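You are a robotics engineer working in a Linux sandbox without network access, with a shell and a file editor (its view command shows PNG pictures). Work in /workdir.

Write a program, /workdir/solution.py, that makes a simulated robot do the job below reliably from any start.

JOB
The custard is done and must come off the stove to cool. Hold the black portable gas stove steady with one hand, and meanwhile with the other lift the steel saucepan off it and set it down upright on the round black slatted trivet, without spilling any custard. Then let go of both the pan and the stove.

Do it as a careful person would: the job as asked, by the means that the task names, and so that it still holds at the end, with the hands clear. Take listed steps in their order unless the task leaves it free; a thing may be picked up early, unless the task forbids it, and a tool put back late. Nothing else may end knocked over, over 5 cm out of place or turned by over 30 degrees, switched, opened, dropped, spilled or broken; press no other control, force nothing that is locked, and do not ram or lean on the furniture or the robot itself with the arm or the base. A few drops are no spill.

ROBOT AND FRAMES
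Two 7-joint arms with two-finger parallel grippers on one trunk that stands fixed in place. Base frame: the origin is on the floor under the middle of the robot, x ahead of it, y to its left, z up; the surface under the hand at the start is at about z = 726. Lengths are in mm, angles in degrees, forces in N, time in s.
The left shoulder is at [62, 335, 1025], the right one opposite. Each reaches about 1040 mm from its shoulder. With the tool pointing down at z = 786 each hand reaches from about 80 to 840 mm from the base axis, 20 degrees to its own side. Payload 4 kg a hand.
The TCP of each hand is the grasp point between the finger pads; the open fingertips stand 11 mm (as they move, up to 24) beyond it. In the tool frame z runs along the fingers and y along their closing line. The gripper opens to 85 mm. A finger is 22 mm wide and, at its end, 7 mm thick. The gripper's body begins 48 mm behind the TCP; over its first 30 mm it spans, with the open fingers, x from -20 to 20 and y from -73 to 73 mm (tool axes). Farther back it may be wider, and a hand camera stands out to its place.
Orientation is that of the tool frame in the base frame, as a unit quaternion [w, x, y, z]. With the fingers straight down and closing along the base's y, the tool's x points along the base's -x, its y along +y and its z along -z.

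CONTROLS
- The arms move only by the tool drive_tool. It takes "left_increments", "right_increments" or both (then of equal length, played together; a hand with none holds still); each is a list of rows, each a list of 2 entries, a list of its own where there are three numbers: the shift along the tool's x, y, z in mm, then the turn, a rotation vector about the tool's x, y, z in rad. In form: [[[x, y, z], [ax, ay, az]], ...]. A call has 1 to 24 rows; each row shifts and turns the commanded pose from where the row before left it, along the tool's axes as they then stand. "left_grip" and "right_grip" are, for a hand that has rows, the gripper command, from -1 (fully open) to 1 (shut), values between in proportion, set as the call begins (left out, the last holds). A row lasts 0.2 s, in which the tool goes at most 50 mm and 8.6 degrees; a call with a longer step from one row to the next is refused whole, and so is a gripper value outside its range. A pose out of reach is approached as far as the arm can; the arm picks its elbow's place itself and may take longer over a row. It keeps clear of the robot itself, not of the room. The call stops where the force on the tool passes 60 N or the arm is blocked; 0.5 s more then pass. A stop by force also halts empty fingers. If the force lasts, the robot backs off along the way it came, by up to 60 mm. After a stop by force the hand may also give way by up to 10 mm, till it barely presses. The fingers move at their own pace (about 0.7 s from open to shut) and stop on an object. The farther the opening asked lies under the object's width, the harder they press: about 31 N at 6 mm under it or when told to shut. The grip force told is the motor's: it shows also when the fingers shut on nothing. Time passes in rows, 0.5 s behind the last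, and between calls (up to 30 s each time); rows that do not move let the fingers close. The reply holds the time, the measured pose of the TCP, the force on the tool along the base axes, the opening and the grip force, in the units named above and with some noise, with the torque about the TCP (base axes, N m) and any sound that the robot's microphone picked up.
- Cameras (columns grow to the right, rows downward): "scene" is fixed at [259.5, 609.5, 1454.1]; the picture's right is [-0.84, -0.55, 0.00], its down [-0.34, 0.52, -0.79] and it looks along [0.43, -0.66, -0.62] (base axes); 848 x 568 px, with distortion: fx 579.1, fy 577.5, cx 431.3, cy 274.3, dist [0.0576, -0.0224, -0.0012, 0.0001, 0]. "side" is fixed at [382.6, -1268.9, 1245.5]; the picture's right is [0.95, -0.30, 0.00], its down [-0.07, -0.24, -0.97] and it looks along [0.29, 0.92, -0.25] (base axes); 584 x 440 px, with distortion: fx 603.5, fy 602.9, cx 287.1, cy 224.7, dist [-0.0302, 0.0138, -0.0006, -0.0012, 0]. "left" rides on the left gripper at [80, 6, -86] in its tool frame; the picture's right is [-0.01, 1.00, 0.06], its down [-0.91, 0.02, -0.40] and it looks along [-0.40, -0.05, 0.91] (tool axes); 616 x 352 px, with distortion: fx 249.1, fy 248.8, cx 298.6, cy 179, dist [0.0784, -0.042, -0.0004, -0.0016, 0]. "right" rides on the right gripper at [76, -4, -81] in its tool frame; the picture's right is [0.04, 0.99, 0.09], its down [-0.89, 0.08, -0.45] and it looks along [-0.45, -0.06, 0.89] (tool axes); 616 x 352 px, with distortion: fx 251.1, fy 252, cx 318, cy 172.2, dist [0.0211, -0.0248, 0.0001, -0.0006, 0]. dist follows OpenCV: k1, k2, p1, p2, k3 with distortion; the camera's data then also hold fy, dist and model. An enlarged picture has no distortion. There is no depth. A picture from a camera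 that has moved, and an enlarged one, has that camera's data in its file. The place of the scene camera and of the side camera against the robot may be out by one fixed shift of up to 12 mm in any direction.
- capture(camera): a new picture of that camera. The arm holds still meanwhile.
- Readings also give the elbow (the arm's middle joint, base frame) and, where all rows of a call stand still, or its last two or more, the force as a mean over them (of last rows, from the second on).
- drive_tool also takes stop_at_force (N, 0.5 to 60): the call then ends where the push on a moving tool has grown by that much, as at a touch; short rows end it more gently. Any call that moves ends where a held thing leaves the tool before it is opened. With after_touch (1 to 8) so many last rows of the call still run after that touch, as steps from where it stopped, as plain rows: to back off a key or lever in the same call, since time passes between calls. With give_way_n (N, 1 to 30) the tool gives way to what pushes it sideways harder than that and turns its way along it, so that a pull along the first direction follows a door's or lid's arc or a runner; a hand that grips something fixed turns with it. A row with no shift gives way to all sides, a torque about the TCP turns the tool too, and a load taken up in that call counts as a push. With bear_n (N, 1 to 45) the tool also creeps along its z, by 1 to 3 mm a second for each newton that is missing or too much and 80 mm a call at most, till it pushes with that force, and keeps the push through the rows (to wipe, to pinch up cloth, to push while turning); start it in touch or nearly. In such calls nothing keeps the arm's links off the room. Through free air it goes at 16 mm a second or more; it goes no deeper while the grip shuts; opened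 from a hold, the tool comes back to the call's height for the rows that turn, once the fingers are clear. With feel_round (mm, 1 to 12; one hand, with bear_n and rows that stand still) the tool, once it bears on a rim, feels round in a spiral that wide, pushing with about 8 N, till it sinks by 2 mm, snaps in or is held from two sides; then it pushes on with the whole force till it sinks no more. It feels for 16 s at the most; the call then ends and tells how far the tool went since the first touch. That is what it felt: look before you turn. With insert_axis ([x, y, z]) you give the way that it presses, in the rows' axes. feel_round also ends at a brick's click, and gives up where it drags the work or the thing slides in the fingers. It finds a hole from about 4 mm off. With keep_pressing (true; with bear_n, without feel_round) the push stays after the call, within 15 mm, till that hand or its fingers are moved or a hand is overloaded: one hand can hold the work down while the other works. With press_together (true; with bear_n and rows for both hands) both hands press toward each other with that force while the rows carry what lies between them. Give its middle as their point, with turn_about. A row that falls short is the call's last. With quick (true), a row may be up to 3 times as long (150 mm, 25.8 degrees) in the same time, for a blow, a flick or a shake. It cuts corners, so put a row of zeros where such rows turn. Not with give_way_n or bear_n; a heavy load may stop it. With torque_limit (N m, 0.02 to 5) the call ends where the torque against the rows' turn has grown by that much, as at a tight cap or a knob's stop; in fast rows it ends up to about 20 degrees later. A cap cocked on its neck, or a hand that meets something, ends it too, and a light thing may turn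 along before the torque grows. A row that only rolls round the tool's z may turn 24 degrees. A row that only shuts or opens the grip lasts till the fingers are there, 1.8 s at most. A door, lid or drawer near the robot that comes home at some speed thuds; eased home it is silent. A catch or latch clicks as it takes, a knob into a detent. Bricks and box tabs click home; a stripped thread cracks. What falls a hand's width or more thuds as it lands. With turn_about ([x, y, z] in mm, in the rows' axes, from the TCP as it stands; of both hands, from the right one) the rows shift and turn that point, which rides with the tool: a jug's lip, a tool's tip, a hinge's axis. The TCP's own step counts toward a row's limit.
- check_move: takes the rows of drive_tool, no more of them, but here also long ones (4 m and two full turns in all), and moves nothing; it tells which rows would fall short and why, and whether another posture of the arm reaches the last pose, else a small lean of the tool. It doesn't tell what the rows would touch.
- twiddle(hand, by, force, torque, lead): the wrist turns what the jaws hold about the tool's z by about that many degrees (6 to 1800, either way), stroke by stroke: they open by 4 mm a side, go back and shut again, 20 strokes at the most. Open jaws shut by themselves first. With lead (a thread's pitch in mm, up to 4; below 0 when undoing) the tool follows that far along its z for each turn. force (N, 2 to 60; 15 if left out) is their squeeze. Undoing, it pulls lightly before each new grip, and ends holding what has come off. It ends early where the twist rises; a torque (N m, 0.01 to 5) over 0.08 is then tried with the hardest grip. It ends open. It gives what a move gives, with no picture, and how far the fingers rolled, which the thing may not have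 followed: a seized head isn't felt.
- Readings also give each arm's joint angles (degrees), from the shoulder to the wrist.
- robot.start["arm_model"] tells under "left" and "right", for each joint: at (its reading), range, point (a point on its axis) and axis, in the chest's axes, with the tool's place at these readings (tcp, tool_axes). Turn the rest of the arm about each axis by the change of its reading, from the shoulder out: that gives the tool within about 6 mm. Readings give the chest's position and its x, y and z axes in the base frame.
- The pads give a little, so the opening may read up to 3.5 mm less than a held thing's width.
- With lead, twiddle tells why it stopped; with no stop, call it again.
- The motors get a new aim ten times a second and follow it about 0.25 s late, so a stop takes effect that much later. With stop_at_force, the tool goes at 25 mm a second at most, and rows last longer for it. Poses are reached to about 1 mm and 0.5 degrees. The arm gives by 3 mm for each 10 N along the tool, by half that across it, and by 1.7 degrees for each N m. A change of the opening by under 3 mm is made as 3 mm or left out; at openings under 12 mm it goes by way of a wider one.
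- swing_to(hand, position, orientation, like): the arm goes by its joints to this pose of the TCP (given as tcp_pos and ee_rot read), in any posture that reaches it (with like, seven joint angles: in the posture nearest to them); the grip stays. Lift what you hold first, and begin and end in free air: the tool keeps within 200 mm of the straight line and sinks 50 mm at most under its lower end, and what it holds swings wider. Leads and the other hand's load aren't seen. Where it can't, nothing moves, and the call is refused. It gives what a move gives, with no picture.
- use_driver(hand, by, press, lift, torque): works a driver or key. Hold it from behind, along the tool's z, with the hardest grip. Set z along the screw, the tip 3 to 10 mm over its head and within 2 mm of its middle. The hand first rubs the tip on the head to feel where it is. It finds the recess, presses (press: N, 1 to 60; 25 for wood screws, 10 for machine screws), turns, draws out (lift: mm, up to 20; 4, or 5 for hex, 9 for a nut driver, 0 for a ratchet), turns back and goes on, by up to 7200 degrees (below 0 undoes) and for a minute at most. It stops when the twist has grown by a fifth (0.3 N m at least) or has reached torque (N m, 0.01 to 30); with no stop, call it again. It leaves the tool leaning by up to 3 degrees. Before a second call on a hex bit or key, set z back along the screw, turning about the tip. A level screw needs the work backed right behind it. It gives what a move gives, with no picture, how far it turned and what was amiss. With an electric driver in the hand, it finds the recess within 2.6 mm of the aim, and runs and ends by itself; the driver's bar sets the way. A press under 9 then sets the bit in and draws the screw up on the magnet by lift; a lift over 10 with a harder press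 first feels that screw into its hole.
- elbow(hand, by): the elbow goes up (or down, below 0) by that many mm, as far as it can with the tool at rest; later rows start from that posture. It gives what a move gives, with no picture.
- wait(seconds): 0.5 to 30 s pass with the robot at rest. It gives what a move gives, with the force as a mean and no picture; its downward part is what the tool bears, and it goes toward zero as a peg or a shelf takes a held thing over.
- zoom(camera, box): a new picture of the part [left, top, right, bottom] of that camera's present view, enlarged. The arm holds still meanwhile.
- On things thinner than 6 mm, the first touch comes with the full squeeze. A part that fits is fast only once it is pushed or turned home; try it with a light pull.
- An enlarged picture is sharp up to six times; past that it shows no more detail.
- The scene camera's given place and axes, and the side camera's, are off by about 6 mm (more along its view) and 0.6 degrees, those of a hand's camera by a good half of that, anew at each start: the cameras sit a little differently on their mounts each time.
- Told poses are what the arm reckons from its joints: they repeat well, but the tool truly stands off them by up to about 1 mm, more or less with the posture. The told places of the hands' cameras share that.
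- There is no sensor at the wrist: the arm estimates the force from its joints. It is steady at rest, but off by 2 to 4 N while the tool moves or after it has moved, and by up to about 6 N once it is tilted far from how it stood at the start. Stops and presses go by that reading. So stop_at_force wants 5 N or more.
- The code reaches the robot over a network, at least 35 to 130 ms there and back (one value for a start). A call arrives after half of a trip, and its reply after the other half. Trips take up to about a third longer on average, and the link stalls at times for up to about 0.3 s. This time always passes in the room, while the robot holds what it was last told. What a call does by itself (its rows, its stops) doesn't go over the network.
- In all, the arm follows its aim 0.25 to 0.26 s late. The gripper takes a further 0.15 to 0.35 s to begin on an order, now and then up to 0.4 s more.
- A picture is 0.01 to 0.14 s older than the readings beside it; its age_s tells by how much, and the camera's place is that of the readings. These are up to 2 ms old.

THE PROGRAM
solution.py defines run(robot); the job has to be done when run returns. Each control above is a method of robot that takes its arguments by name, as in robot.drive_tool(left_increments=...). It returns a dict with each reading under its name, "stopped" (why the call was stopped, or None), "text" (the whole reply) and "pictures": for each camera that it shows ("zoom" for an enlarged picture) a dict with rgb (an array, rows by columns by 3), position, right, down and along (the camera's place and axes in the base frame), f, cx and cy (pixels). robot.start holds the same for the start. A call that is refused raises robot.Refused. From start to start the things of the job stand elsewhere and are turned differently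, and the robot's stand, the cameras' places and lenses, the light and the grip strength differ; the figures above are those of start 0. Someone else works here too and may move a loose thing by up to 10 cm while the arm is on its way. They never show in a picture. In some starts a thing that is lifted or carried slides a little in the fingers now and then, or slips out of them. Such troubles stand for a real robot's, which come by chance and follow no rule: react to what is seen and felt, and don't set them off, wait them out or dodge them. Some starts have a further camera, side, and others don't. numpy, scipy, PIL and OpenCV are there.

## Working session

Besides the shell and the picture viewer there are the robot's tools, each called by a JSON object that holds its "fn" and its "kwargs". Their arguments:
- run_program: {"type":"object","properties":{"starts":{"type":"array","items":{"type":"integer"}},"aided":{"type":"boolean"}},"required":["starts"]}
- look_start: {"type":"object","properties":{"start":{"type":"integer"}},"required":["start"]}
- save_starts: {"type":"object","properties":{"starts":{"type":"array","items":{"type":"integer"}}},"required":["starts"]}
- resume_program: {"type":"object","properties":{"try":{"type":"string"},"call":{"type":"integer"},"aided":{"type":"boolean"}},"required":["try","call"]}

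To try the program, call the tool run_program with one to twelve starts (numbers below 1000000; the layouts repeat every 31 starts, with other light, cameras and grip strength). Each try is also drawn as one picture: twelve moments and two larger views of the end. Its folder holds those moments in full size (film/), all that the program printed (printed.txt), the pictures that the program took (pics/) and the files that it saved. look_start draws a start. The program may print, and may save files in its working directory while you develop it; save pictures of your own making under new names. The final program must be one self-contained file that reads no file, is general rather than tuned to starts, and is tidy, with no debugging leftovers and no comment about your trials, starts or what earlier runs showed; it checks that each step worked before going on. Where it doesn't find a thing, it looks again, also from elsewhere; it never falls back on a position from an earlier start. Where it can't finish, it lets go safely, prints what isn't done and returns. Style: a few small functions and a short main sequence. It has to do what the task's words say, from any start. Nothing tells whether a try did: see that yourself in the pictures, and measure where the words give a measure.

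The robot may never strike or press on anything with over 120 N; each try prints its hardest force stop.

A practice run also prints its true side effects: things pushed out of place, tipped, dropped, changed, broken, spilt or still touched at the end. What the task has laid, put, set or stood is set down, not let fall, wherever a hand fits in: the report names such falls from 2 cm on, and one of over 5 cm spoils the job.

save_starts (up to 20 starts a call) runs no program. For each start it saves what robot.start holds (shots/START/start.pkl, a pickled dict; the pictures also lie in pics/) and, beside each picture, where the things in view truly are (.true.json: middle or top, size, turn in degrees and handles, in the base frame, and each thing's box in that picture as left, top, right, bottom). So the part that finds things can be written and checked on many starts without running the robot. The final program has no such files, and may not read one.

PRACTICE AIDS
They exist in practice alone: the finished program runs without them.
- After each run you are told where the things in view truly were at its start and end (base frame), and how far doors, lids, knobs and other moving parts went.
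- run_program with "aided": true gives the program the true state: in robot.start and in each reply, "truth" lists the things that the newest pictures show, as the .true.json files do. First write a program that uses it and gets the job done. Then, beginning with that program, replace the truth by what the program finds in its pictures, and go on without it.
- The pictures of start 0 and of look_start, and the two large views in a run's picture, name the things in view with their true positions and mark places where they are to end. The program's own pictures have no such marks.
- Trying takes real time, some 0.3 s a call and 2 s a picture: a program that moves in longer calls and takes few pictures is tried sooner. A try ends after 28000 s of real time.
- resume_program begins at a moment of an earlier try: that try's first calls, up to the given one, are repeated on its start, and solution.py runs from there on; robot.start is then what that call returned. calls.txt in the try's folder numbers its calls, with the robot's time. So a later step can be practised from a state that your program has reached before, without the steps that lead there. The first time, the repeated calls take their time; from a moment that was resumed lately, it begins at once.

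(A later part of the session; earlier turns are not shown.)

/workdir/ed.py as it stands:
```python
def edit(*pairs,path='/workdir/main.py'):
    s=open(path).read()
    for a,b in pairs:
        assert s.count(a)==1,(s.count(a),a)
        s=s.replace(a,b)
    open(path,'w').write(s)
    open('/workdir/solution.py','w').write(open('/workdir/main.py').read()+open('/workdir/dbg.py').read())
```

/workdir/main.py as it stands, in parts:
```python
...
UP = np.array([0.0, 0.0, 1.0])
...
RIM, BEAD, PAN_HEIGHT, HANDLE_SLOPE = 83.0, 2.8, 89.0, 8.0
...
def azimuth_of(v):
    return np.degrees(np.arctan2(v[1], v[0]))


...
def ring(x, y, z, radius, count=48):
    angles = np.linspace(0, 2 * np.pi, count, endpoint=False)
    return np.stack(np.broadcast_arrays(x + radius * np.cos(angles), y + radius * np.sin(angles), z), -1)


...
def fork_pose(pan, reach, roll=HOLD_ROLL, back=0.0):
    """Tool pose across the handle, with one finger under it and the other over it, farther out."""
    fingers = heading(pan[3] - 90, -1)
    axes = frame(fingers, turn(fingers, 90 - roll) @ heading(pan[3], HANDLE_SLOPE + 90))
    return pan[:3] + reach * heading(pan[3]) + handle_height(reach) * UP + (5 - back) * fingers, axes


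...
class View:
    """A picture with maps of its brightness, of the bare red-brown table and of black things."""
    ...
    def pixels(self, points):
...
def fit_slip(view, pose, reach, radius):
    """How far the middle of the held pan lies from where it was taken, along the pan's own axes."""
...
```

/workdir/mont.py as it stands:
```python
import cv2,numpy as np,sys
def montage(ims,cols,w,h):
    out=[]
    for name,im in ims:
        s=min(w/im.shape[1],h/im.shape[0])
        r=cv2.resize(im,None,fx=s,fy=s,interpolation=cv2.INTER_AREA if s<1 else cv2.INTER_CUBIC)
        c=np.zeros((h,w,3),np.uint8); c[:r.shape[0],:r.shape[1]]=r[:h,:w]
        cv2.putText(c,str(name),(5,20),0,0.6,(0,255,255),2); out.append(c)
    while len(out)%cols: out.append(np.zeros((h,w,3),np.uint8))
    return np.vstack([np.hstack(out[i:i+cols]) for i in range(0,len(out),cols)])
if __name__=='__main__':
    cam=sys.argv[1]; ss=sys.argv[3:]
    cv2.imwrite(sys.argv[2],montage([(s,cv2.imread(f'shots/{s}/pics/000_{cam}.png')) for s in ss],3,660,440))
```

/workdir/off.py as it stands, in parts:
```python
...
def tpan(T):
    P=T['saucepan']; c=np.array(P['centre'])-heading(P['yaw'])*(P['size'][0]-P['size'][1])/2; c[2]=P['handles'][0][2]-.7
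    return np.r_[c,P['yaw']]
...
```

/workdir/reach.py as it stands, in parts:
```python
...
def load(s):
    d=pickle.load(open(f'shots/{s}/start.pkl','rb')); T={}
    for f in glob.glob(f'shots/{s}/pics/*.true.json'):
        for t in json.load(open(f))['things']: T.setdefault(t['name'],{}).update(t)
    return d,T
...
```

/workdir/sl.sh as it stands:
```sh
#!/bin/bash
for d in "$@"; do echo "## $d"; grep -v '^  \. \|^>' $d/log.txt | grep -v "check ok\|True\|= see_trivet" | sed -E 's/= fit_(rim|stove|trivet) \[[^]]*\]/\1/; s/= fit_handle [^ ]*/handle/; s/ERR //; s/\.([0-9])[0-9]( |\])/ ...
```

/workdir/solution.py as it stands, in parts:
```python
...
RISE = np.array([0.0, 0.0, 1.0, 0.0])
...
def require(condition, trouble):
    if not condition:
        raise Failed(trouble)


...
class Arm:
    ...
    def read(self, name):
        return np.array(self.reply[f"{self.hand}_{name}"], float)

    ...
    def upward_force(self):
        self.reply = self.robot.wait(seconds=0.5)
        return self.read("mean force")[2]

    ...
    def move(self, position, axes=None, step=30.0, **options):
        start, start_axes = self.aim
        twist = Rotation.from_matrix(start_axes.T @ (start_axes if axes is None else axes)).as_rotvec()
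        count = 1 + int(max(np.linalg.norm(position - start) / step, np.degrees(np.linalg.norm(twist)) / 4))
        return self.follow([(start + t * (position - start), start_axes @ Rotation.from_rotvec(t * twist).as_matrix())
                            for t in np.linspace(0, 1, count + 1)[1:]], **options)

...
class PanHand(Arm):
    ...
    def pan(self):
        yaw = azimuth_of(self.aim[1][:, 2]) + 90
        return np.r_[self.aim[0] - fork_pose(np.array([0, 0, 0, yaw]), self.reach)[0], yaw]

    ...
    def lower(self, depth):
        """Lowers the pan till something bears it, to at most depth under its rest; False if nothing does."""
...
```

```bash
cd /workdir && cat > t19.py <<'E'
from off import *
for r in sys.argv[1:]:
    d=pickle.load(open(r+'/views.pkl','rb')); print(r); last=None
    for step,pic,T,L in d['pics']:
        if L and L[2]:
            aim,pose,reach=L
            if last is not None and np.allclose(last,pose[0]): continue
            last=pose[0]
            nom=fork_pose(np.array([0,0,0,azimuth_of(pose[1][:,2])+90]),reach)[1]
            print('  ',step,pose[0],'pose-nom',np.degrees(Rotation.from_matrix(nom.T@pose[1]).as_rotvec()),'aim-nom',np.degrees(Rotation.from_matrix(nom.T@aim[1]).as_rotvec()),T['saucepan'].get('tilt'))
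E
python3 t19.py runs/020_start46 runs/021_start46 runs/021_start50 runs/020_start35 runs/021_start35 runs/020_start4[12378]
```

```text
runs/020_start46
   see_slip [756.   21.3 907.9] pose-nom [-0.1 -0.1  0.2] aim-nom [-0.1  0.1  0. ] 1
   watch_trivet [ 723.   155.7 1068.3] pose-nom [0.2 0.3 0.1] aim-nom [-0.  0.  0.] 1
   glimpse_trivet [591.9 236.5 933.7] pose-nom [-0.1 -0.1 -0. ] aim-nom [-0.1  0.1  0. ] 1
runs/021_start46
   see_slip [782.5  24.9 906.2] pose-nom [-0.2 -0.2  3.3] aim-nom [-0.2 -0.2  3.3] 4
   watch_trivet [ 724.5  162.8 1072.5] pose-nom [0.3 0.3 0.3] aim-nom [0.3 0.3 0.3] 1
   glimpse_trivet [495.4 311.6 933.3] pose-nom [-0.2 -0.3 -0.2] aim-nom [-0.2 -0.2 -0.4] 1
runs/021_start50
   see_slip [826.5  26.9 941.4] pose-nom [-0.3 -0.3  2.8] aim-nom [-0.5 -0.3  2.8] 2
   watch_trivet [ 735.9  188.  1095.6] pose-nom [1.5 1.8 0.2] aim-nom [1.5 1.8 0.2] 2
   glimpse_trivet [630.4 434.7 966.7] pose-nom [-0.  -0.  -0.1] aim-nom [ 0.   0.  -0.2] 0
   glimpse_trivet [630.3 435.6 967.7] pose-nom [-0.1 -0.1 -0.3] aim-nom [-0.1 -0.2 -0.2] 0
runs/020_start35
   see_slip [762.4 -26.4 932.1] pose-nom [-0. -0. -2.] aim-nom [-0.  0.  0.] 3
   watch_trivet [ 707.7  112.1 1085.2] pose-nom [ 0.7  0.9 -1.9] aim-nom [-0.1  0.1  0. ] 3
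   glimpse_trivet [361.5 567.3 932.6] pose-nom [ 0.4  0.5 -2.3] aim-nom [-0.  0.  0.] 3
runs/021_start35
   see_slip [761.7 -27.9 931.5] pose-nom [-0.2 -0.2 -0.2] aim-nom [-0.1 -0.1 -0. ] 1
   watch_trivet [ 706.9  105.9 1089.5] pose-nom [ 0.1  0.1 -0. ] aim-nom [ 0.1  0.1 -0. ] 1
   glimpse_trivet [363.5 566.8 951.3] pose-nom [0.1 0.1 0. ] aim-nom [ 0.1  0.3 -0. ] 1
runs/020_start41
   see_slip [816.1  94.4 961.8] pose-nom [-0.2 -0.3 -2. ] aim-nom [ 0. -0. -0.] 2
   watch_trivet [ 738.5  220.3 1119. ] pose-nom [ 0.2  0.2 -1.9] aim-nom [-0.1  0.1  0. ] 2
   glimpse_trivet [500.1 636.2 965.3] pose-nom [-0.3 -0.3 -2.2] aim-nom [ 0.1 -0.1 -0. ] 3
runs/020_start42
   see_slip [805.4  83.5 966.6] pose-nom [-0.2 -0.3  0.3] aim-nom [-0.  0.  0.] 2
   watch_trivet [ 732.4  195.5 1124.4] pose-nom [ 0.1  0.1 -0. ] aim-nom [-0.  0.  0.] 1
   glimpse_trivet [426.8 442.2 985.5] pose-nom [ 0.   0.  -0.2] aim-nom [ 0.1 -0.1 -0. ] 2
runs/020_start43
   see_slip [783.6  43.7 942.5] pose-nom [-0.3 -0.3  2.4] aim-nom [-0.1  0.1  0. ] 2
   watch_trivet [ 731.   185.6 1099.3] pose-nom [0.1 0.1 2.5] aim-nom [-0.1  0.1  0. ] 2
   glimpse_trivet [476.1 399.7 965.1] pose-nom [0.4 0.5 2.8] aim-nom [ 0.1 -0.1 -0. ] 3
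runs/020_start47
   see_slip [794.1  44.3 973.3] pose-nom [-0.1 -0.1  0.3] aim-nom [ 0.1 -0.1 -0. ] 1
   watch_trivet [ 729.7  177.4 1130.6] pose-nom [0.1 0.1 0. ] aim-nom [-0.  0.  0.] 1
   glimpse_trivet [472.9 525.  990.6] pose-nom [ 0.1  0.1 -0.1] aim-nom [-0.1  0.1  0. ] 1
runs/020_start48
   see_slip [767.2  41.4 958.6] pose-nom [-0.2 -0.2  0.4] aim-nom [-0.2  0.2  0. ] 2
   watch_trivet [ 729.5  178.8 1118.3] pose-nom [0.  0.  0.1] aim-nom [-0.1  0.   0. ] 2
   glimpse_trivet [485.4 346.3 980.9] pose-nom [-0.  -0.   0.1] aim-nom [-0.1  0.1  0. ] 2
```

```bash
cd /workdir && python3 - <<'E'
from ed import edit
edit(
('''        self.carry(self.rest + 28 * RISE)
        for _ in range(3):
            if self.move(fork_pose(self.rest - depth * RISE, self.reach)[0], step=1.7, stop_at_force=7):
                break
            if self.pan()[2] < self.rest[2] + 12:
                self.rest = None
                return True
        return False
''','''        self.carry(self.rest + 28 * RISE)
        for _ in range(4):
            self.move(fork_pose(self.rest - depth * RISE, self.reach)[0], step=2, stop_at_force=7)
            if self.pan()[2] < self.rest[2] + 12 and ("force" in str(self.reply["stopped"]) or not self.bears_pan()):
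                self.rest = None
                return True
        return False
'''),
('''    def carry(self, goal, step=12.0):''','''    def bears_pan(self):
        return self.upward_force() < self.idle_force - 6

    def carry(self, goal, step=12.0):'''),
('''def bears_pan(left):
    return left.upward_force() < left.idle_force - 6


''',''),
('''if bears_pan(left) and np''','''if left.bears_pan() and np'''),
('''require(bears_pan(left),''','''require(left.bears_pan(),'''),
('''left.lower(10)''','''left.lower(16)'''),
('''left.lower(2)''','''left.lower(8)'''),
('''                self.aim = self.pose()  # a stop under load leaves the told pose uncertain
''','''                self.aim = self.pose()  # the next leg makes up for what the loaded arm gives
'''),
)
E
python3 -c "import ast;ast.parse(open('/workdir/solution.py').read())"; grep -h "STOP" runs/02*/log.txt | sed 's/.*STOP//; s/row [0-9]*//' | sort | uniq -c
```

```text
     10  stopped in  (left hand): the force on the tool changed by as much as  
      5  stopped in  (left hand): the held thing left the tool; the commanded p 
     10  stopped in  (right hand): the force on the tool changed by as much as 
```

{"fn": "run_program", "kwargs": {"starts": [81,62,63,64,68,71,75,80], "aided": true}}

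```text
start 81: the program ran to its end; ended at 212 s after 93 calls; force stops 0; side effects: none; picture: runs/022_start81/film.png
truly, at the start (base frame, mm): portable gas stove middle [854.0, -175.0, 764.0], turned -72.0 degrees; saucepan middle [865.0, -81.0, 875.0], turned 84.0 degrees; trivet top [703.0, 251.0, 735.0], turned 110.0 degrees; trivet middle [703.0, 251.0, 726.0], turned 110.0 degrees
truly, at the end (base frame, mm): portable gas stove middle [854.0, -175.0, 764.0], turned -72.0 degrees; saucepan middle [716.0, 328.0, 787.0], turned 80.0 degrees; trivet top [703.0, 251.0, 735.0], turned 110.0 degrees; cartridge lever middle [736.0, -297.0, 780.0], slid to 0.1 (shut 0.0, open 22.0); gas knob middle [758.0, -345.0, 758.0], turned to 0.0 degrees (shut 0.0, open 160.0); pan support tray middle [850.0, -143.0, 804.0], turned -72.0 degrees; cartridge lid middle [905.0, -310.0, 793.0], turned to -0.0 degrees (shut 0.0, open 100.0); gas cartridge middle [896.0, -299.0, 764.0], turned 108.0 degrees; whisk middle [528.0, -552.0, 737.0], turned -87.0 degrees; trivet middle [703.0, 251.0, 726.0], turned 110.0 degrees; spoon rest middle [699.0, -598.0, 731.0], turned -29.0 degrees
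truly, parts that move: cartridge lever slides from 0 (shut) to 22 (open) mm: 0 at the start, 0 to 0.1 on the way, 0.1 at the end; cartridge lid turns from 0 (shut) to 100 (open) degrees: -0 at the start, -0 to -0 on the way, -0 at the end; gas knob turns from 0 (shut) to 160 (open) degrees: 0 at the start, 0 to 0 on the way, 0 at the end; kitchen scale tare button slides from 0 (shut) to 2 (open) mm: -0 at the start, -0 to -0 on the way, -0 at the end; dial turns from 0 (shut) to 355 (open) degrees: 0 at the start, 0 to 0 on the way, 0 at the end
The pan stands on the trivet.

start 62: the program ran to its end; ended at 155 s after 67 calls; force stops 0; side effects: none; picture: runs/022_start62/film.png
truly, at the start (base frame, mm): portable gas stove middle [770.0, -266.0, 773.0], turned -84.0 degrees; saucepan middle [792.0, -147.0, 885.0], turned 76.0 degrees; trivet top [690.0, 260.0, 743.0], turned -141.0 degrees; whisk middle [439.0, -577.0, 745.0], turned -95.0 degrees
truly, at the end (base frame, mm): portable gas stove middle [770.0, -266.0, 773.0], turned -84.0 degrees; saucepan middle [711.0, 330.0, 796.0], turned 73.0 degrees; trivet top [690.0, 260.0, 743.0], turned -141.0 degrees; cartridge lever middle [628.0, -362.0, 789.0], slid to 0.1 (shut 0.0, open 23.0); gas knob middle [639.0, -414.0, 767.0], turned to 0.0 degrees (shut 0.0, open 160.0); pan support tray middle [773.0, -233.0, 814.0], turned -84.0 degrees; cartridge lid middle [792.0, -410.0, 803.0], turned to -0.0 degrees (shut 0.0, open 100.0); gas cartridge middle [785.0, -398.0, 773.0], turned 96.0 degrees; whisk middle [439.0, -577.0, 745.0], turned -95.0 degrees; spoon rest middle [635.0, -581.0, 740.0], turned -105.0 degrees; trivet middle [690.0, 260.0, 735.0], turned -141.0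 degrees
truly, parts that move: cartridge lever slides from 0 (shut) to 23 (open) mm: 0 at the start, 0 to 0.1 on the way, 0.1 at the end; cartridge lid turns from 0 (shut) to 100 (open) degrees: -0 at the start, -0 to -0 on the way, -0 at the end; gas knob turns from 0 (shut) to 160 (open) degrees: 0 at the start, 0 to 0 on the way, 0 at the end; dial turns from 0 (shut) to 355 (open) degrees: 0 at the start, 0 to 0 on the way, 0 at the end; kitchen scale tare button slides from 0 (shut) to 2 (open) mm: -0 at the start, -0 to -0 on the way, -0 at the end
The pan stands on the trivet.

start 63: the program ran to its end; ended at 156 s after 67 calls; force stops 0; side effects: none; picture: runs/022_start63/film.png
truly, at the start (base frame, mm): portable gas stove middle [825.0, -137.0, 765.0], turned -83.0 degrees; saucepan middle [841.0, -33.0, 877.0], turned 80.0 degrees; trivet top [480.0, 514.0, 735.0], turned 112.0 degrees; lid middle [717.0, 443.0, 938.0], turned -47.0 degrees; bag of plain flour middle [658.0, 251.0, 812.0], turned -117.0 degrees; milk carton middle [717.0, 443.0, 829.0], turned -47.0 degrees; cartridge lever middle [684.0, -236.0, 782.0], slid to 0.0 (shut 0.0, open 23.0); trivet middle [480.0, 514.0, 727.0], turned 112.0 degrees
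truly, at the end (base frame, mm): portable gas stove middle [825.0, -137.0, 765.0], turned -83.0 degrees; saucepan middle [469.0, 590.0, 788.0], turned 96.0 degrees; trivet top [480.0, 514.0, 735.0], turned 112.0 degrees; cartridge lever middle [684.0, -236.0, 781.0], slid to 0.1 (shut 0.0, open 23.0); gas knob middle [696.0, -288.0, 759.0], turned to 0.0 degrees (shut 0.0, open 160.0); pan support tray middle [827.0, -104.0, 806.0], turned -83.0 degrees; cartridge lid middle [850.0, -281.0, 795.0], turned to -0.0 degrees (shut 0.0, open 100.0); gas cartridge middle [843.0, -269.0, 765.0], turned 97.0 degrees; lid middle [717.0, 443.0, 938.0], turned -47.0 degrees; whisk middle [476.0, -520.0, 737.0], turned -90.0 degrees; trivet middle [480.0, 514.0, 727.0], turned 112.0 degrees; milk carton middle [717.0, 443.0, 829.0], turned -47.0 degrees
truly, parts that move: cartridge lever slides from 0 (shut) to 23 (open) mm: 0 at the start, 0 to 0.1 on the way, 0.1 at the end; gas knob turns from 0 (shut) to 160 (open) degrees: 0 at the start, 0 to 0 on the way, 0 at the end; cartridge lid turns from 0 (shut) to 100 (open) degrees: -0 at the start, -0 to -0 on the way, -0 at the end
The pan stands on the trivet.

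start 64: the program ran to its end; ended at 198 s after 88 calls; force stops 0; side effects: none; picture: runs/022_start64/film.png
truly, at the start (base frame, mm): portable gas stove middle [821.0, -140.0, 742.0], turned -98.0 degrees; saucepan middle [847.0, -54.0, 851.0], turned 27.0 degrees; trivet top [506.0, 309.0, 712.0], turned -26.0 degrees; cartridge lever middle [663.0, -198.0, 757.0], slid to 0.0 (shut 0.0, open 22.0); gas knob middle [661.0, -250.0, 735.0], turned to 0.0 degrees (shut 0.0, open 160.0); trivet middle [506.0, 309.0, 704.0], turned -26.0 degrees; cartridge lid middle [807.0, -282.0, 771.0], turned to -0.0 degrees (shut 0.0, open 100.0); gas cartridge middle [804.0, -269.0, 742.0], turned 82.0 degrees; pan support tray middle [831.0, -110.0, 781.0], turned -98.0 degrees; whisk middle [483.0, -568.0, 714.0], turned -89.0 degrees
truly, at the end (base frame, mm): portable gas stove middle [821.0, -140.0, 742.0], turned -98.0 degrees; saucepan middle [542.0, 369.0, 764.0], turned 59.0 degrees; trivet top [506.0, 309.0, 712.0], turned -26.0 degrees; cartridge lever middle [663.0, -198.0, 757.0], slid to 0.1 (shut 0.0, open 22.0); gas knob middle [662.0, -249.0, 735.0], turned to 0.0 degrees (shut 0.0, open 160.0); pan support tray middle [831.0, -110.0, 781.0], turned -98.0 degrees; cartridge lid middle [807.0, -282.0, 771.0], turned to -0.0 degrees (shut 0.0, open 100.0); gas cartridge middle [804.0, -269.0, 742.0], turned 82.0 degrees; trivet middle [506.0, 309.0, 704.0], turned -26.0 degrees
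truly, parts that move: cartridge lever slides from 0 (shut) to 22 (open) mm: 0 at the start, 0 to 0.1 on the way, 0.1 at the end; gas knob turns from 0 (shut) to 160 (open) degrees: 0 at the start, 0 to 0 on the way, 0 at the end; cartridge lid turns from 0 (shut) to 100 (open) degrees: -0 at the start, -0 to -0 on the way, -0 at the end; dial turns from 0 (shut) to 355 (open) degrees: 0 at the start, 0 to 0 on the way, 0 at the end; kitchen scale tare button slides from 0 (shut) to 2 (open) mm: -0 at the start, -0 to -0 on the way, -0 at the end
The pan stands on the trivet.

start 68: the program ran to its end; ended at 157 s after 69 calls; force stops 0; side effects: none; picture: runs/022_start68/film.png
truly, at the start (base frame, mm): portable gas stove middle [767.0, -267.0, 783.0], turned -106.0 degrees; saucepan middle [824.0, -176.0, 897.0], turned 57.0 degrees; trivet top [487.0, 80.0, 752.0], turned -157.0 degrees; trivet middle [487.0, 80.0, 743.0], turned -157.0 degrees; lid middle [703.0, 78.0, 827.0], turned 25.0 degrees; cartridge lever middle [594.0, -303.0, 799.0], slid to 0.0 (shut 0.0, open 23.0); vanilla jar middle [703.0, 78.0, 783.0], turned 25.0 degrees; gas knob middle [585.0, -356.0, 776.0], turned to 0.0 degrees (shut 0.0, open 160.0)
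truly, at the end (base frame, mm): portable gas stove middle [767.0, -267.0, 783.0], turned -106.0 degrees; saucepan middle [542.0, 133.0, 806.0], turned 40.0 degrees; trivet top [487.0, 80.0, 752.0], turned -157.0 degrees; cartridge lever middle [595.0, -303.0, 799.0], slid to 0.1 (shut 0.0, open 23.0); gas knob middle [585.0, -356.0, 776.0], turned to 0.0 degrees (shut 0.0, open 160.0); cartridge lid middle [731.0, -412.0, 813.0], turned to -0.0 degrees (shut 0.0, open 100.0); pan support tray middle [782.0, -237.0, 824.0], turned -106.0 degrees; gas cartridge middle [730.0, -398.0, 783.0], turned 74.0 degrees; trivet middle [487.0, 80.0, 743.0], turned -157.0 degrees; lid middle [703.0, 78.0, 827.0], turned 25.0 degrees; whisk middle [405.0, -652.0, 754.0], turned -96.0 degrees; vanilla jar middle [703.0, 78.0, 783.0], turned 25.0 degrees
truly, parts that move: cartridge lever slides from 0 (shut) to 23 (open) mm: 0 at the start, 0 to 0.1 on the way, 0.1 at the end; gas knob turns from 0 (shut) to 160 (open) degrees: 0 at the start, 0 to 0 on the way, 0 at the end; cartridge lid turns from 0 (shut) to 100 (open) degrees: -0 at the start, -0 to -0 on the way, -0 at the end; kitchen scale tare button slides from 0 (shut) to 2 (open) mm: -0 at the start, -0 to -0 on the way, -0 at the end
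The pan stands on the trivet.

start 71: the program ran to its end; ended at 203 s after 92 calls; force stops 0; side effects: none; picture: runs/022_start71/film.png
truly, at the start (base frame, mm): portable gas stove middle [787.0, -60.0, 751.0], turned -90.0 degrees; saucepan middle [801.0, 15.0, 860.0], turned 45.0 degrees; trivet top [422.0, 444.0, 721.0], turned 40.0 degrees; lid middle [638.0, 230.0, 920.0], turned 79.0 degrees; milk carton middle [638.0, 230.0, 813.0], turned 79.0 degrees; cartridge lever middle [639.0, -141.0, 767.0], slid to 0.0 (shut 0.0, open 22.0); trivet middle [422.0, 444.0, 713.0], turned 40.0 degrees; lid middle [725.0, 503.0, 827.0], turned -124.0 degrees; gas knob middle [645.0, -192.0, 744.0], turned to 0.0 degrees (shut 0.0, open 160.0)
truly, at the end (base frame, mm): portable gas stove middle [787.0, -60.0, 751.0], turned -90.0 degrees; saucepan middle [436.0, 522.0, 773.0], turned 79.0 degrees; trivet top [422.0, 444.0, 721.0], turned 40.0 degrees; cartridge lever middle [639.0, -140.0, 766.0], slid to 0.1 (shut 0.0, open 22.0); gas knob middle [645.0, -192.0, 744.0], turned to 0.0 degrees (shut 0.0, open 160.0); pan support tray middle [791.0, -25.0, 790.0], turned -88.0 degrees; cartridge lid middle [795.0, -203.0, 780.0], turned to -0.0 degrees (shut 0.0, open 100.0); gas cartridge middle [790.0, -190.0, 751.0], turned 90.0 degrees; lid middle [638.0, 230.0, 920.0], turned 79.0 degrees; milk carton middle [638.0, 230.0, 813.0], turned 79.0 degrees; trivet middle [422.0, 444.0, 713.0], turned 40.0 degrees; washing-up liquid middle [783.0, 251.0, 809.0], turned -150.0 degrees
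truly, parts that move: cartridge lever slides from 0 (shut) to 22 (open) mm: 0 at the start, 0 to 0.1 on the way, 0.1 at the end; gas knob turns from 0 (shut) to 160 (open) degrees: 0 at the start, 0 to 0 on the way, 0 at the end; cartridge lid turns from 0 (shut) to 100 (open) degrees: -0 at the start, -0 to -0 on the way, -0 at the end; dial turns from 0 (shut) to 355 (open) degrees: 0 at the start, 0 to 0 on the way, 0 at the end
The pan stands on the trivet.

start 75: the program ran to its end; ended at 147 s after 67 calls; force stops 0; side effects: none; picture: runs/022_start75/film.png
truly, at the start (base frame, mm): portable gas stove middle [788.0, -274.0, 755.0], turned -77.0 degrees; saucepan middle [793.0, -172.0, 864.0], turned 86.0 degrees; trivet top [505.0, 173.0, 726.0], turned 93.0 degrees; cartridge lever middle [661.0, -385.0, 771.0], slid to 0.0 (shut 0.0, open 22.0); trivet middle [505.0, 173.0, 717.0], turned 93.0 degrees; gas knob middle [677.0, -434.0, 749.0], turned to 0.0 degrees (shut 0.0, open 160.0); pan support tray middle [787.0, -242.0, 794.0], turned -77.0 degrees; lid middle [765.0, 79.0, 797.0], turned 39.0 degrees; whisk middle [421.0, -611.0, 728.0], turned -97.0 degrees; vanilla jar middle [765.0, 79.0, 755.0], turned 39.0 degrees
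truly, at the end (base frame, mm): portable gas stove middle [788.0, -274.0, 755.0], turned -77.0 degrees; saucepan middle [513.0, 225.0, 777.0], turned 52.0 degrees; trivet top [505.0, 173.0, 726.0], turned 93.0 degrees; cartridge lever middle [661.0, -385.0, 771.0], slid to 0.1 (shut 0.0, open 22.0); gas knob middle [678.0, -434.0, 749.0], turned to 0.0 degrees (shut 0.0, open 160.0); pan support tray middle [787.0, -242.0, 794.0], turned -77.0 degrees; cartridge lid middle [826.0, -412.0, 784.0], turned to -0.0 degrees (shut 0.0, open 100.0); gas cartridge middle [818.0, -401.0, 755.0], turned 103.0 degrees; whisk middle [421.0, -611.0, 728.0], turned -97.0 degrees; spoon rest middle [597.0, -621.0, 723.0], turned -54.0 degrees; trivet middle [505.0, 173.0, 717.0], turned 93.0 degrees
truly, parts that move: cartridge lever slides from 0 (shut) to 22 (open) mm: 0 at the start, 0 to 0.1 on the way, 0.1 at the end; gas knob turns from 0 (shut) to 160 (open) degrees: 0 at the start, 0 to 0 on the way, 0 at the end; cartridge lid turns from 0 (shut) to 100 (open) degrees: -0 at the start, -0 to -0 on the way, -0 at the end
Not done: the pan is not known to stand on the trivet, as the pan is not seen in the middle of the trivet.

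start 80: the program ran to its end; ended at 159 s after 70 calls; force stops 0; side effects: none; picture: runs/022_start80/film.png
truly, at the start (base frame, mm): portable gas stove middle [757.0, -310.0, 779.0], turned -114.0 degrees; saucepan middle [825.0, -229.0, 892.0], turned 48.0 degrees; trivet top [470.0, 203.0, 749.0], turned 87.0 degrees; cartridge lever middle [583.0, -321.0, 795.0], slid to 0.0 (shut 0.0, open 23.0); caster sugar bag middle [616.0, 14.0, 802.0], turned 116.0 degrees; gas knob middle [567.0, -371.0, 772.0], turned to 0.0 degrees (shut 0.0, open 160.0); trivet middle [470.0, 203.0, 740.0], turned 87.0 degrees
truly, at the end (base frame, mm): portable gas stove middle [757.0, -310.0, 779.0], turned -114.0 degrees; saucepan middle [522.0, 259.0, 802.0], turned 55.0 degrees; trivet top [470.0, 203.0, 749.0], turned 87.0 degrees; cartridge lever middle [584.0, -320.0, 795.0], slid to 0.1 (shut 0.0, open 23.0); gas knob middle [567.0, -371.0, 772.0], turned to 0.0 degrees (shut 0.0, open 160.0); cartridge lid middle [702.0, -446.0, 809.0], turned to -0.0 degrees (shut 0.0, open 100.0); pan support tray middle [776.0, -282.0, 820.0], turned -114.0 degrees; gas cartridge middle [703.0, -432.0, 779.0], turned 66.0 degrees; caster sugar bag middle [616.0, 14.0, 802.0], turned 116.0 degrees; trivet middle [470.0, 203.0, 740.0], turned 87.0 degrees; whisk middle [398.0, -656.0, 751.0], turned -98.0 degrees
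truly, parts that move: cartridge lever slides from 0 (shut) to 23 (open) mm: 0 at the start, 0 to 0.1 on the way, 0.1 at the end; gas knob turns from 0 (shut) to 160 (open) degrees: 0 at the start, 0 to 0 on the way, 0 at the end; cartridge lid turns from 0 (shut) to 100 (open) degrees: -0 at the start, -0 to -0 on the way, -0 at the end; dial turns from 0 (shut) to 355 (open) degrees: 0 at the start, 0 to 0 on the way, 0 at the end
The pan stands on the trivet.
```

```bash
cd /workdir && ./sl.sh runs/022_* | cut -c1-1300
```

```text
## runs/022_start62
 rim 0.69; stove 0.69; rim 0.19;hold uv [39.4 -117.1] size 0.993 table -0.4 rim [-0.2 -0.9 -1.6]; trivet 0.67; trivet 0.69; trivet 0.97; trivet 0.61;trivet [-5.2 -5.3]; rim 0.74; handle 0.4;pan [-2.7 -1.6 -0.8 -0.5] depth -0.7; plan_grip 146.3 0 None; rim 0.24; fit_slip [5. -9. -6.] 0.13;slip true [3.0 -5.4 3.3] yaw 1.7 tilt 1; trivet 0.99; trivet 0.59; goal [684.7 254.6 831.2 71.1] 78.0 2; trivet 0.21; fit_slip [5. -10. -6.] 0.14;slip true [1.6 -6.3 1.9] yaw 1.8 tilt 0; rim 0.51;final [-1.2 -2.6] tilt 0;
## runs/022_start63
 rim 0.74; stove 0.85; rim 0.27;hold uv [34.6 -111.0] size 1.006 table -0.3 rim [4.1 1.2 1.6]; trivet 0.83; trivet 0.94; trivet 0.8; trivet 0.76;trivet [3.5 7.4]; rim 0.72; handle 0.4;pan [4.1 1.8 1.1 -1.0] depth 6.7; plan_grip 147.0 0 None; rim 0.17; fit_slip [-8. -10. 4.] 0.1;slip true [-5.9 1.4 -1.8] yaw 1.1 tilt 1; trivet 0.82; trivet 0.84; goal [483.5 521.4 824.8 94.3] 70.0 2; trivet 0.35; fit_slip [-2. -13. -2.] 0.1;slip true [-6.5 0.4 -1.0] yaw 1.6 tilt 1; rim 0.64;final [-3.1 0.9] tilt 0;
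## runs/022_start64
 rim 0.74; stove 0.76; rim 0.27;hold uv [34.8 -119.3] size 0.999 table -0.5 rim [0.6 2.6 -0.0]; trivet 0.79; trivet 0.7; trivet 0.91; trivet 0.56;trivet [-3.6 4.7]; rim 0.74; handle 0.37;pan [-0.9 3.1 0.3 -1.0] depth -0.3; plan_grip 143.3 20 nudge_handle; rim 0.23; rim 0.74; handle 0.39;pan [-1.6 3.2 0.1 -0.8] depth -1.2; plan_grip 143.1 0 None; rim 0.33; fit_slip [-9. -2. 1.] 0.1;slip true [-7.7 -10.0 -0.8] yaw -1.4 tilt 2; trivet 0.3; trivet 0.59; goal [502.4 313.7 799.2 59.9 ] 62.0 2; trivet 0.35; fit_slip [-6. -11. 2.] 0.13;slip true [-8.8 -11.5 -1.0] yaw -0.8 tilt 2; rim 0.56;final [-2.1 -3.4] tilt 0;
  . drive l 133.5 [869.6  29.3 881.7] F [-1.4, 2.6, 3.5] op 40.8 22.0 q [ 40  86  58  76   3 -70 -17] RF 11.1 STOP row 7 (left hand): the held thing left the tool
  . drive l 134.9 [869.   31.5 885.8] F [-2.4, -1.6, 2.4] op 45.9 2.1 q [ 40  85  57  77   2 -70 -17] RF 12.9 STOP row 2 (left hand): the held thing left the tool
  . drive l 140.1 [796.7  56.8 887.8] F [-1.9, -2.1, -2.9] op 44.8 9.8 q [ 63  83  57  94 -34 -44   2] RF 11.6 STOP row 2 (left hand): the held thing left the tool
## runs/022_start68
 rim 0.79; stove 0.93; rim 0.32;hold uv [37.1 -121.5] size 1.002 table -1.0 rim [-6.2 0.3 -0.0]; trivet 0.54; trivet 0.59; trivet 0.94; trivet 0.83;trivet [-3.1 3.7]; rim 0.74; handle 0.4;pan [-2.8 1.0 0.1 -0.5] depth -1.5; plan_grip 176.9 0 None; rim 0.21; fit_slip [-6. -4. 3.] 0.09;slip true [-2.5 -7.7 -0.3 ] yaw 0.5 tilt 1; trivet 0.64; trivet 0.85; goal [483.8 83.7 842.8 39.8] 70.0 2; trivet 0.19; trivet 0.93; trivet 0.21; fit_slip [-4. -14. 5.] 0.12;slip true [-3.1 -7.2 0.4 ] yaw 0.3 tilt 2; rim 0.65;final [-4.3 3.1] tilt 0;
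  . drive l 89.5 [880.1 -96.  938.2] F [-1.9, -1.6, -2.4] op 46.0 16.1 q [ 50  85  64  66  -2 -49 -21] RF 12.5 STOP row 3 (left hand): the held thing left the tool
## runs/022_start71
 rim 0.78; stove 0.91; rim 0.42; touch_stove False; rim 0.77; stove 0.91; rim 0.42;hold uv [33.5 -113.2] size 0.991 table -0.1 rim [1.4 -0.0 -0.7]; trivet 0.77; trivet 0.96; trivet 0.73; trivet 0.78;trivet [7.1 6.5]; rim 0.74; handle 0.4;pan [3.5 2.0 -0.5 -0.7] depth 3.1; plan_grip 142.2 50 hook_handle; rim 0.23; rim 0.76; handle 0.4;pan [4.3 1.8 -0.5 -0.4] depth 5.8; plan_grip 142.2 0 None; rim 0.15; fit_slip [0. -9. 1.] 0.12;slip true [-1.4 4.3 -0.2] yaw 0.5 tilt 1; trivet 0.86; trivet 0.83; goal [429.1 450.5 808.0 80.0] 61.99999999999999 2; trivet 0.21; fit_slip [-1. -6. 4.] 0.13;slip true [-1.9 5.1 0.0] yaw -0.1 tilt 2; rim 0.65;final [-0.1 5.3] tilt 0;
## runs/022_start75
 rim 0.79; stove 0.83; rim 0.19;hold uv [37.1 -113.8] size 0.999 table -0.6 rim [1.4 0.3 -0.6]; trivet 0.54; trivet 0.61; trivet 0.84; trivet 0.62;trivet [-1.0 0.2]; rim 0.71; handle 0.4;pan [-0.4 -2.6 0.5 -0.2 ] depth 0.3; plan_grip 170.5 0 None; rim 0.18; fit_slip [-1. -6. -5.] 0.11;slip true [6.6 -4.3 -0.6 ] yaw 1.6 tilt 3; trivet 0.89; trivet 0.64; goal [503.9 173.2 812.5 50.5] 70.0 2; trivet 0.32; fit_slip [32. -36. -6.] 0.12;slip true [4.2 -4.9 0.9 ] yaw 1.4 tilt 1; rim 0.52;
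## runs/022_start80
 rim 0.79; stove 0.91; rim 0.33;hold uv [35.9 -116.7] size 1.007 table -0.9 rim [2.2 -1.8 0.8]; trivet 0.64; trivet 0.81; trivet 0.54; trivet 0.46;trivet [3.6 -3.5]; rim 0.72; handle 0.4;pan [1.4 -3.4 0.9 -0.0] depth 3.5; plan_grip 175.2 0 None; REFUSED swing_to it found no way there; nothing moved; rim 0.24; fit_slip [0. -5. 2.] 0.08;slip true [2.3 -5.9 1.5] yaw 3.1 tilt 1; trivet 0.75; trivet 0.46; goal [473.6 199.4 838.5 52.4] 70.0 2; trivet 0.26; fit_slip [0. -4. 2.] 0.08;slip true [1.8 -5.1 0.7] yaw 2.8 tilt 1; rim 0.57;final [8.4 -6.2] tilt 0;
  . drive l 95.4 [792.8 -98.1 934.1] F [1.7, -1.1, 1.1] op 49.2 0.2 q [ 74  88  74  80 -36 -21  -4] RF 12.4 STOP row 14 (left hand): the held thing left the tool
## runs/022_start81
 rim 0.73; stove 0.75; rim 0.25;hold uv [39.5 -119.9] size 0.995 table 0.5 rim [-1.3 -2.9 -0.7]; trivet 0.71; trivet 0.5; trivet 0.94; trivet 0.67;trivet [0.6 3.6]; rim 0.76; handle 0.4;pan [-0.6 -2.0 -0.4 0.2] depth -1.1; plan_grip 169.4 0 None; rim 0.15; fit_slip [-8. -27. -12.] 0.11;slip true [-5.4 -20.3 -1.7] yaw 5.7 tilt 2; rim 0.74; handle 0.39;pan [-0.1 -1.2 -0.2 0.0] depth -0.4; plan_grip 169.6 0 None; rim 0.15; fit_slip [1. -13. -3.] 0.1;slip true [5.0 -2.2 -0.2] yaw 0.1 tilt 3; trivet 0.95; trivet 0.67; goal [703.6 254.6 822.2 79.3] 86.0 2; trivet 0.34; fit_slip [-2. -4. -5.] 0.12;slip true [-0.8 0.6 -1.7] yaw 0.4 tilt 2; rim 0.7;final [0.0 3.6] tilt 0;
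  . drive l 86.1 [878.9   9.8 913.3] F [-0.1, -3.3, 0.9] op 45.4 12.6 q [ 61  95  81  74 -28 -22 -21] RF 11.7 STOP row 3 (left hand): the held thing left the tool
  . drive l 90.7 [824.8  27.5 914.7] F [1.7, -3.7, -0.8] op 45.1 15.0 q [ 70  98  86  81 -36  -9 -19] RF 12.0 STOP row 2 (left hand): the held thing left the tool
  . drive l 92.5 [824.5  26.9 915.4] F [1.8, -1.9, -6.6] op 43.2 12.1 q [ 70  99  86  81 -36  -9 -19] RF 11.6 STOP row 4 (left hand): the held thing left the tool
  . drive l 93.8 [824.1  28.  914.8] F [0.4, -1.9, -5.8] op 45.4 18.6 q [ 70  98  86  82 -36  -9 -20] RF 11.6 STOP row 2 (left hand): the held thing left the tool
  . drive l 95.9 [824.3  28.7 917.2] F [1.3, -3.1, -2.1] op 46.1 11.5 q [ 70  98  86  82 -36  -9 -19] RF 11.9 STOP row 4 (left hand): the held thing left the tool
  . drive l 145.3 [830.6  20.7 913.8] F [2.5, -3.4, -0.7] op 46.7 3.8 q [  70   98   84   74   55    8 -110] RF 12.9 STOP row 3 (left hand): the held thing left the tool
```

```bash
cd /workdir && cat runs/022_start75/log.txt | cut -c1-175 | sed -n '/> grip_pan/,$p' | grep -v "^>" | sed -n '6,60p'
```

```text
  . drive l 77.2 [749.5 -75.3 905.6] F [0.2, 2.8, 2.8] op 72.4 0.2 q [ 81  96  80  86 -50 -14   9] RF 12.5  
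  . wait l 78.3 [749.6 -75.1 905.8] F [0.2, 2.8, 2.8] op 72.4 0.0 q [ 81  96  79  86 -50 -14   9] RF 12.5  
  . drive l 81.0 [804.2 -78.7 904.7] F [-0.5, 1.2, 4.0] op 72.4 0.0 q [ 74  98  84  75 -53  -9  10] RF 12.5  
  . drive l 82.6 [804.6 -78.4 905.2] F [0.1, 1.8, 2.6] op 72.4 0.1 q [ 74  96  81  75 -58 -11   5] RF 12.3  
  . drive l 85.1 [804.6 -78.7 903.7] F [-1.1, 2.3, -4.3] op 46.0 12.3 q [ 74  97  82  75 -58 -11   5] RF 12.6  
  . wait l 86.1 [804.6 -78.7 903.8] F [-1.0, 2.2, -4.3] op 46.0 12.1 q [ 74  97  82  75 -58 -11   5] RF 12.8  
  . drive l 88.5 [778.8 -59.6 905.3] F [0.4, 3.0, -6.1] op 46.0 12.5 q [ 76  93  76  82 -52 -16   3] RF 12.9  
  . drive l 91.5 [778.4 -59.4 930.7] F [-0.3, 1.7, -11.1] op 46.8 17.0 q [ 76  90  76  84 -47 -17   4] RF 13.0  
  . wait l 92.5 [778.4 -59.5 930.8] F [-0.3, 1.7, -11.1] op 46.8 17.4 q [ 76  90  76  84 -47 -17   4] RF 13.0  
 = fit_slip [-1. -6. -5.] 0.11
ERR slip true [ 6.65 -4.36 -0.6 ] yaw 1.6 tilt 3
  . drive l 96.5 [ 779.7  -52.7 1091.3] F [-1.1, 2.7, -12.3] op 46.8 18.1 q [ 76  69  75  85 -33 -14   7] RF 12.9  
  . drive l 101.7 [ 713.5  106.5 1083.7] F [0.2, 2.0, -12.3] op 47.2 20.4 q [ 44  49  56 117  24 -84  -7] RF 12.7  
  . elbow l 103.7 [ 712.6  106.7 1081.7] F [-0.3, 1.8, -12.0] op 47.2 19.8 q [ 22  39  20 116  27 -73  17] RF 12.8  
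 = fit_trivet [502. 179. 725.] 0.89
 = fit_trivet [512. 187. 725.] 0.64
  check ok
 = goal [503.99 173.23 812.54  50.55] 70.0 2
  . drive l 107.8 [ 638.6  259.  1081.2] F [0.3, 1.4, -14.1] op 47.2 19.8 q [  0  35  25 126  56 -88  14] RF 12.9  
  . drive l 111.5 [ 531.5  372.2 1083.5] F [1.0, 0.1, -12.1] op 47.2 19.8 q [ -27   34   26  128   84 -102   18] RF 12.6  
  . drive l 114.7 [526.1 367.2 955.2] F [0.3, 1.1, -11.5] op 47.2 20.2 q [ -35   54   15  129   84 -101   41] RF 12.5  
  . wait l 115.8 [526.1 367.1 955.4] F [0.3, 1.1, -11.5] op 47.2 20.0 q [ -35   54   15  129   84 -101   41] RF 12.5  
 = fit_trivet [498. 178. 725.] 0.32
 = fit_slip [ 32. -36.  -6.] 0.12
ERR slip true [ 4.2  -4.94  0.9 ] yaw 1.4 tilt 1
  . wait l 117.2 [526.1 367.1 955.4] F [0.3, 1.1, -11.5] op 47.2 19.8 q [ -35   54   15  129   84 -101   41] RF 12.6  
  . drive l 119.6 [576.6 300.3 955.6] F [0.0, 1.9, -12.9] op 47.2 20.3 q [-24  54   9 129  69 -97  40] RF 12.6  
  . drive l 122.5 [572.8 297.5 843.3] F [-1.9, 1.4, -12.4] op 47.2 20.3 q [-27  72   5 123  69 -99  53] RF 12.5  
  . drive l 127.2 [574.1 297.6 811.7] F [-0.9, 2.6, -3.4] op 46.4 15.0 q [-28  78   4 120  69 -99  53] RF 12.3 STOP stopped in row 20 (left hand): the force on the tool change
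  . drive l 128.7 [573.8 296.9 811.9] F [-0.4, 1.5, 3.0] op 72.0 0.6 q [-28  77   4 120  69 -98  52] RF 12.2  
  . drive l 130.1 [573.5 296.9 811.4] F [0.3, 1.4, 0.1] op 72.0 0.1 q [ -26   77    6  120   69 -100   66] RF 12.3  
  . drive l 132.0 [530.3 332.3 812.1] F [1.1, 0.7, 1.3] op 72.0 0.1 q [-36  78   6 122  78 -99  71] RF 12.4  
  . drive l 135.3 [ 532.8  332.9 1081.6] F [0.2, 0.9, 1.2] op 72.0 0.1 q [-35  30   8 132  80 -90  35] RF 13.8  
  . swing l 143.5 [ 435.6  173.  1120. ] F [0.3, 3.7, 1.7] op 72.0 0.0 q [ 36  -5   2 105  20  57 -42] RF 13.9  
 = fit_rim [466. 162. 813.  83.] 0.52
  . drive r 145.0 [ 686.4 -332.9  867.3] F [1.9, -1.3, -0.3] op 0.0 56.6 q [ -25   51  -32   72    8   53 -120] RF -0.3  
  . drive r 146.6 [ 587.  -333.8  947.1] F [1.1, -0.6, -0.3] op 0.0 57.1 q [ -35   35  -38   88    4   53 -118] RF -0.3  
```

```bash
cd /workdir && cat > t20.py <<'E'
from off import *
from mont import montage
import glob
data=[]
for run in sorted(glob.glob('runs/0*/views.pkl')):
    d=pickle.load(open(run,'rb'))
    for x in d['pics']:
        if len(x)==4 and x[0]=='see_slip' and x[3] and len(x[3])==3 and 'saucepan' in x[2]:
            step,p,T,(aim,pose,reach)=x
            data.append((run[5:-10],p,tpan(T),pose,reach,(d['scene']['rim'][2]-d['scene']['top'])/109))
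pickle.dump(data,open('slip.pkl','wb')); print(len(data))
ims=[]
for name,p,t,pose,reach,k in data[::-1]:
    v=View(p); im=p['rgb'][...,::-1].copy()
    (x,y,droop),q=fit_slip(v,pose,reach,RIM*k)
    grip,ga=fork_pose(np.zeros(4),reach); pts=ring(x,y,0,RIM*k-4,60); pts[:,2]=droop*(1-pts[:,0]/reach)-2; pts=pose[0]+(pts-grip)@ga@pose[1].T
    for P,col in((ring(*t[:3],RIM*k-4,60)-2*UP,(0,255,0)),(pts,(0,0,255))):
        for u,w in zip(*v.pixels(P)): cv2.circle(im,(int(np.clip(u,-9,999)),int(np.clip(w,-9,999))),2,col)
    ims.append((name,im))
cv2.imwrite('v/m.png',montage([ims[i] for i in (0,2,3,5,6,7,9,11,13)],3,616,352))
E
python3 t20.py
```

```text
Traceback (most recent call last):
  File "/workdir/t20.py", line 7, in <module>
    for x in d['pics']:
             ~^^^^^^^^
KeyError: 'pics'
```

View /workdir/v/m.png

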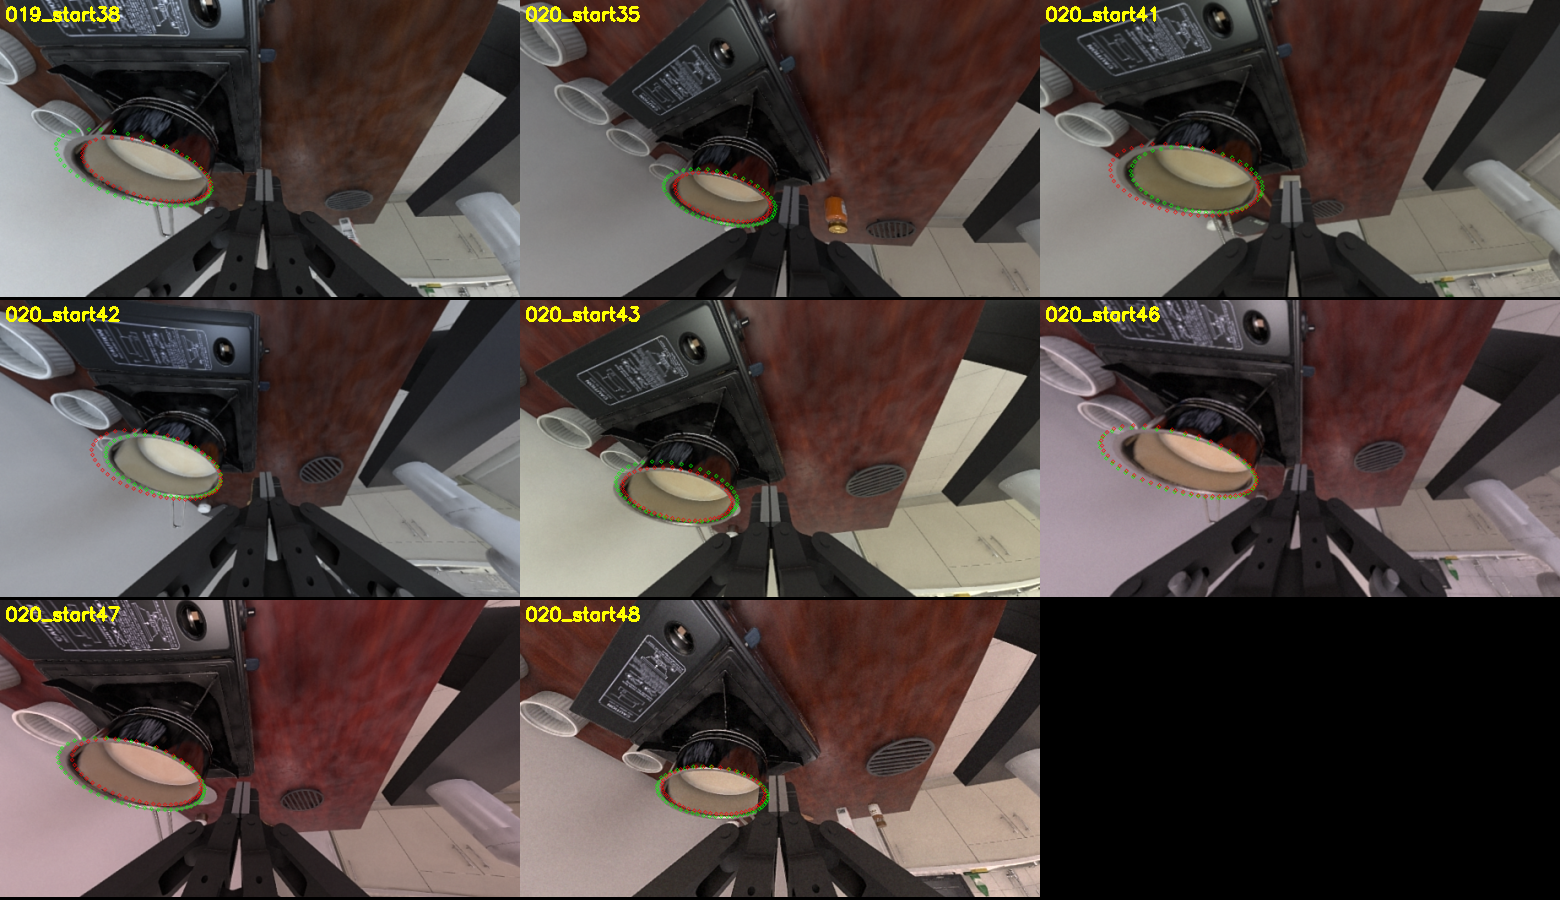

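```bash
cd /workdir && sed -i "s/for x in d\['pics'\]:/for x in (d.get('pics',[]) if isinstance(d,dict) else []):/" t20.py && python3 t20.py
```

```text
46
```

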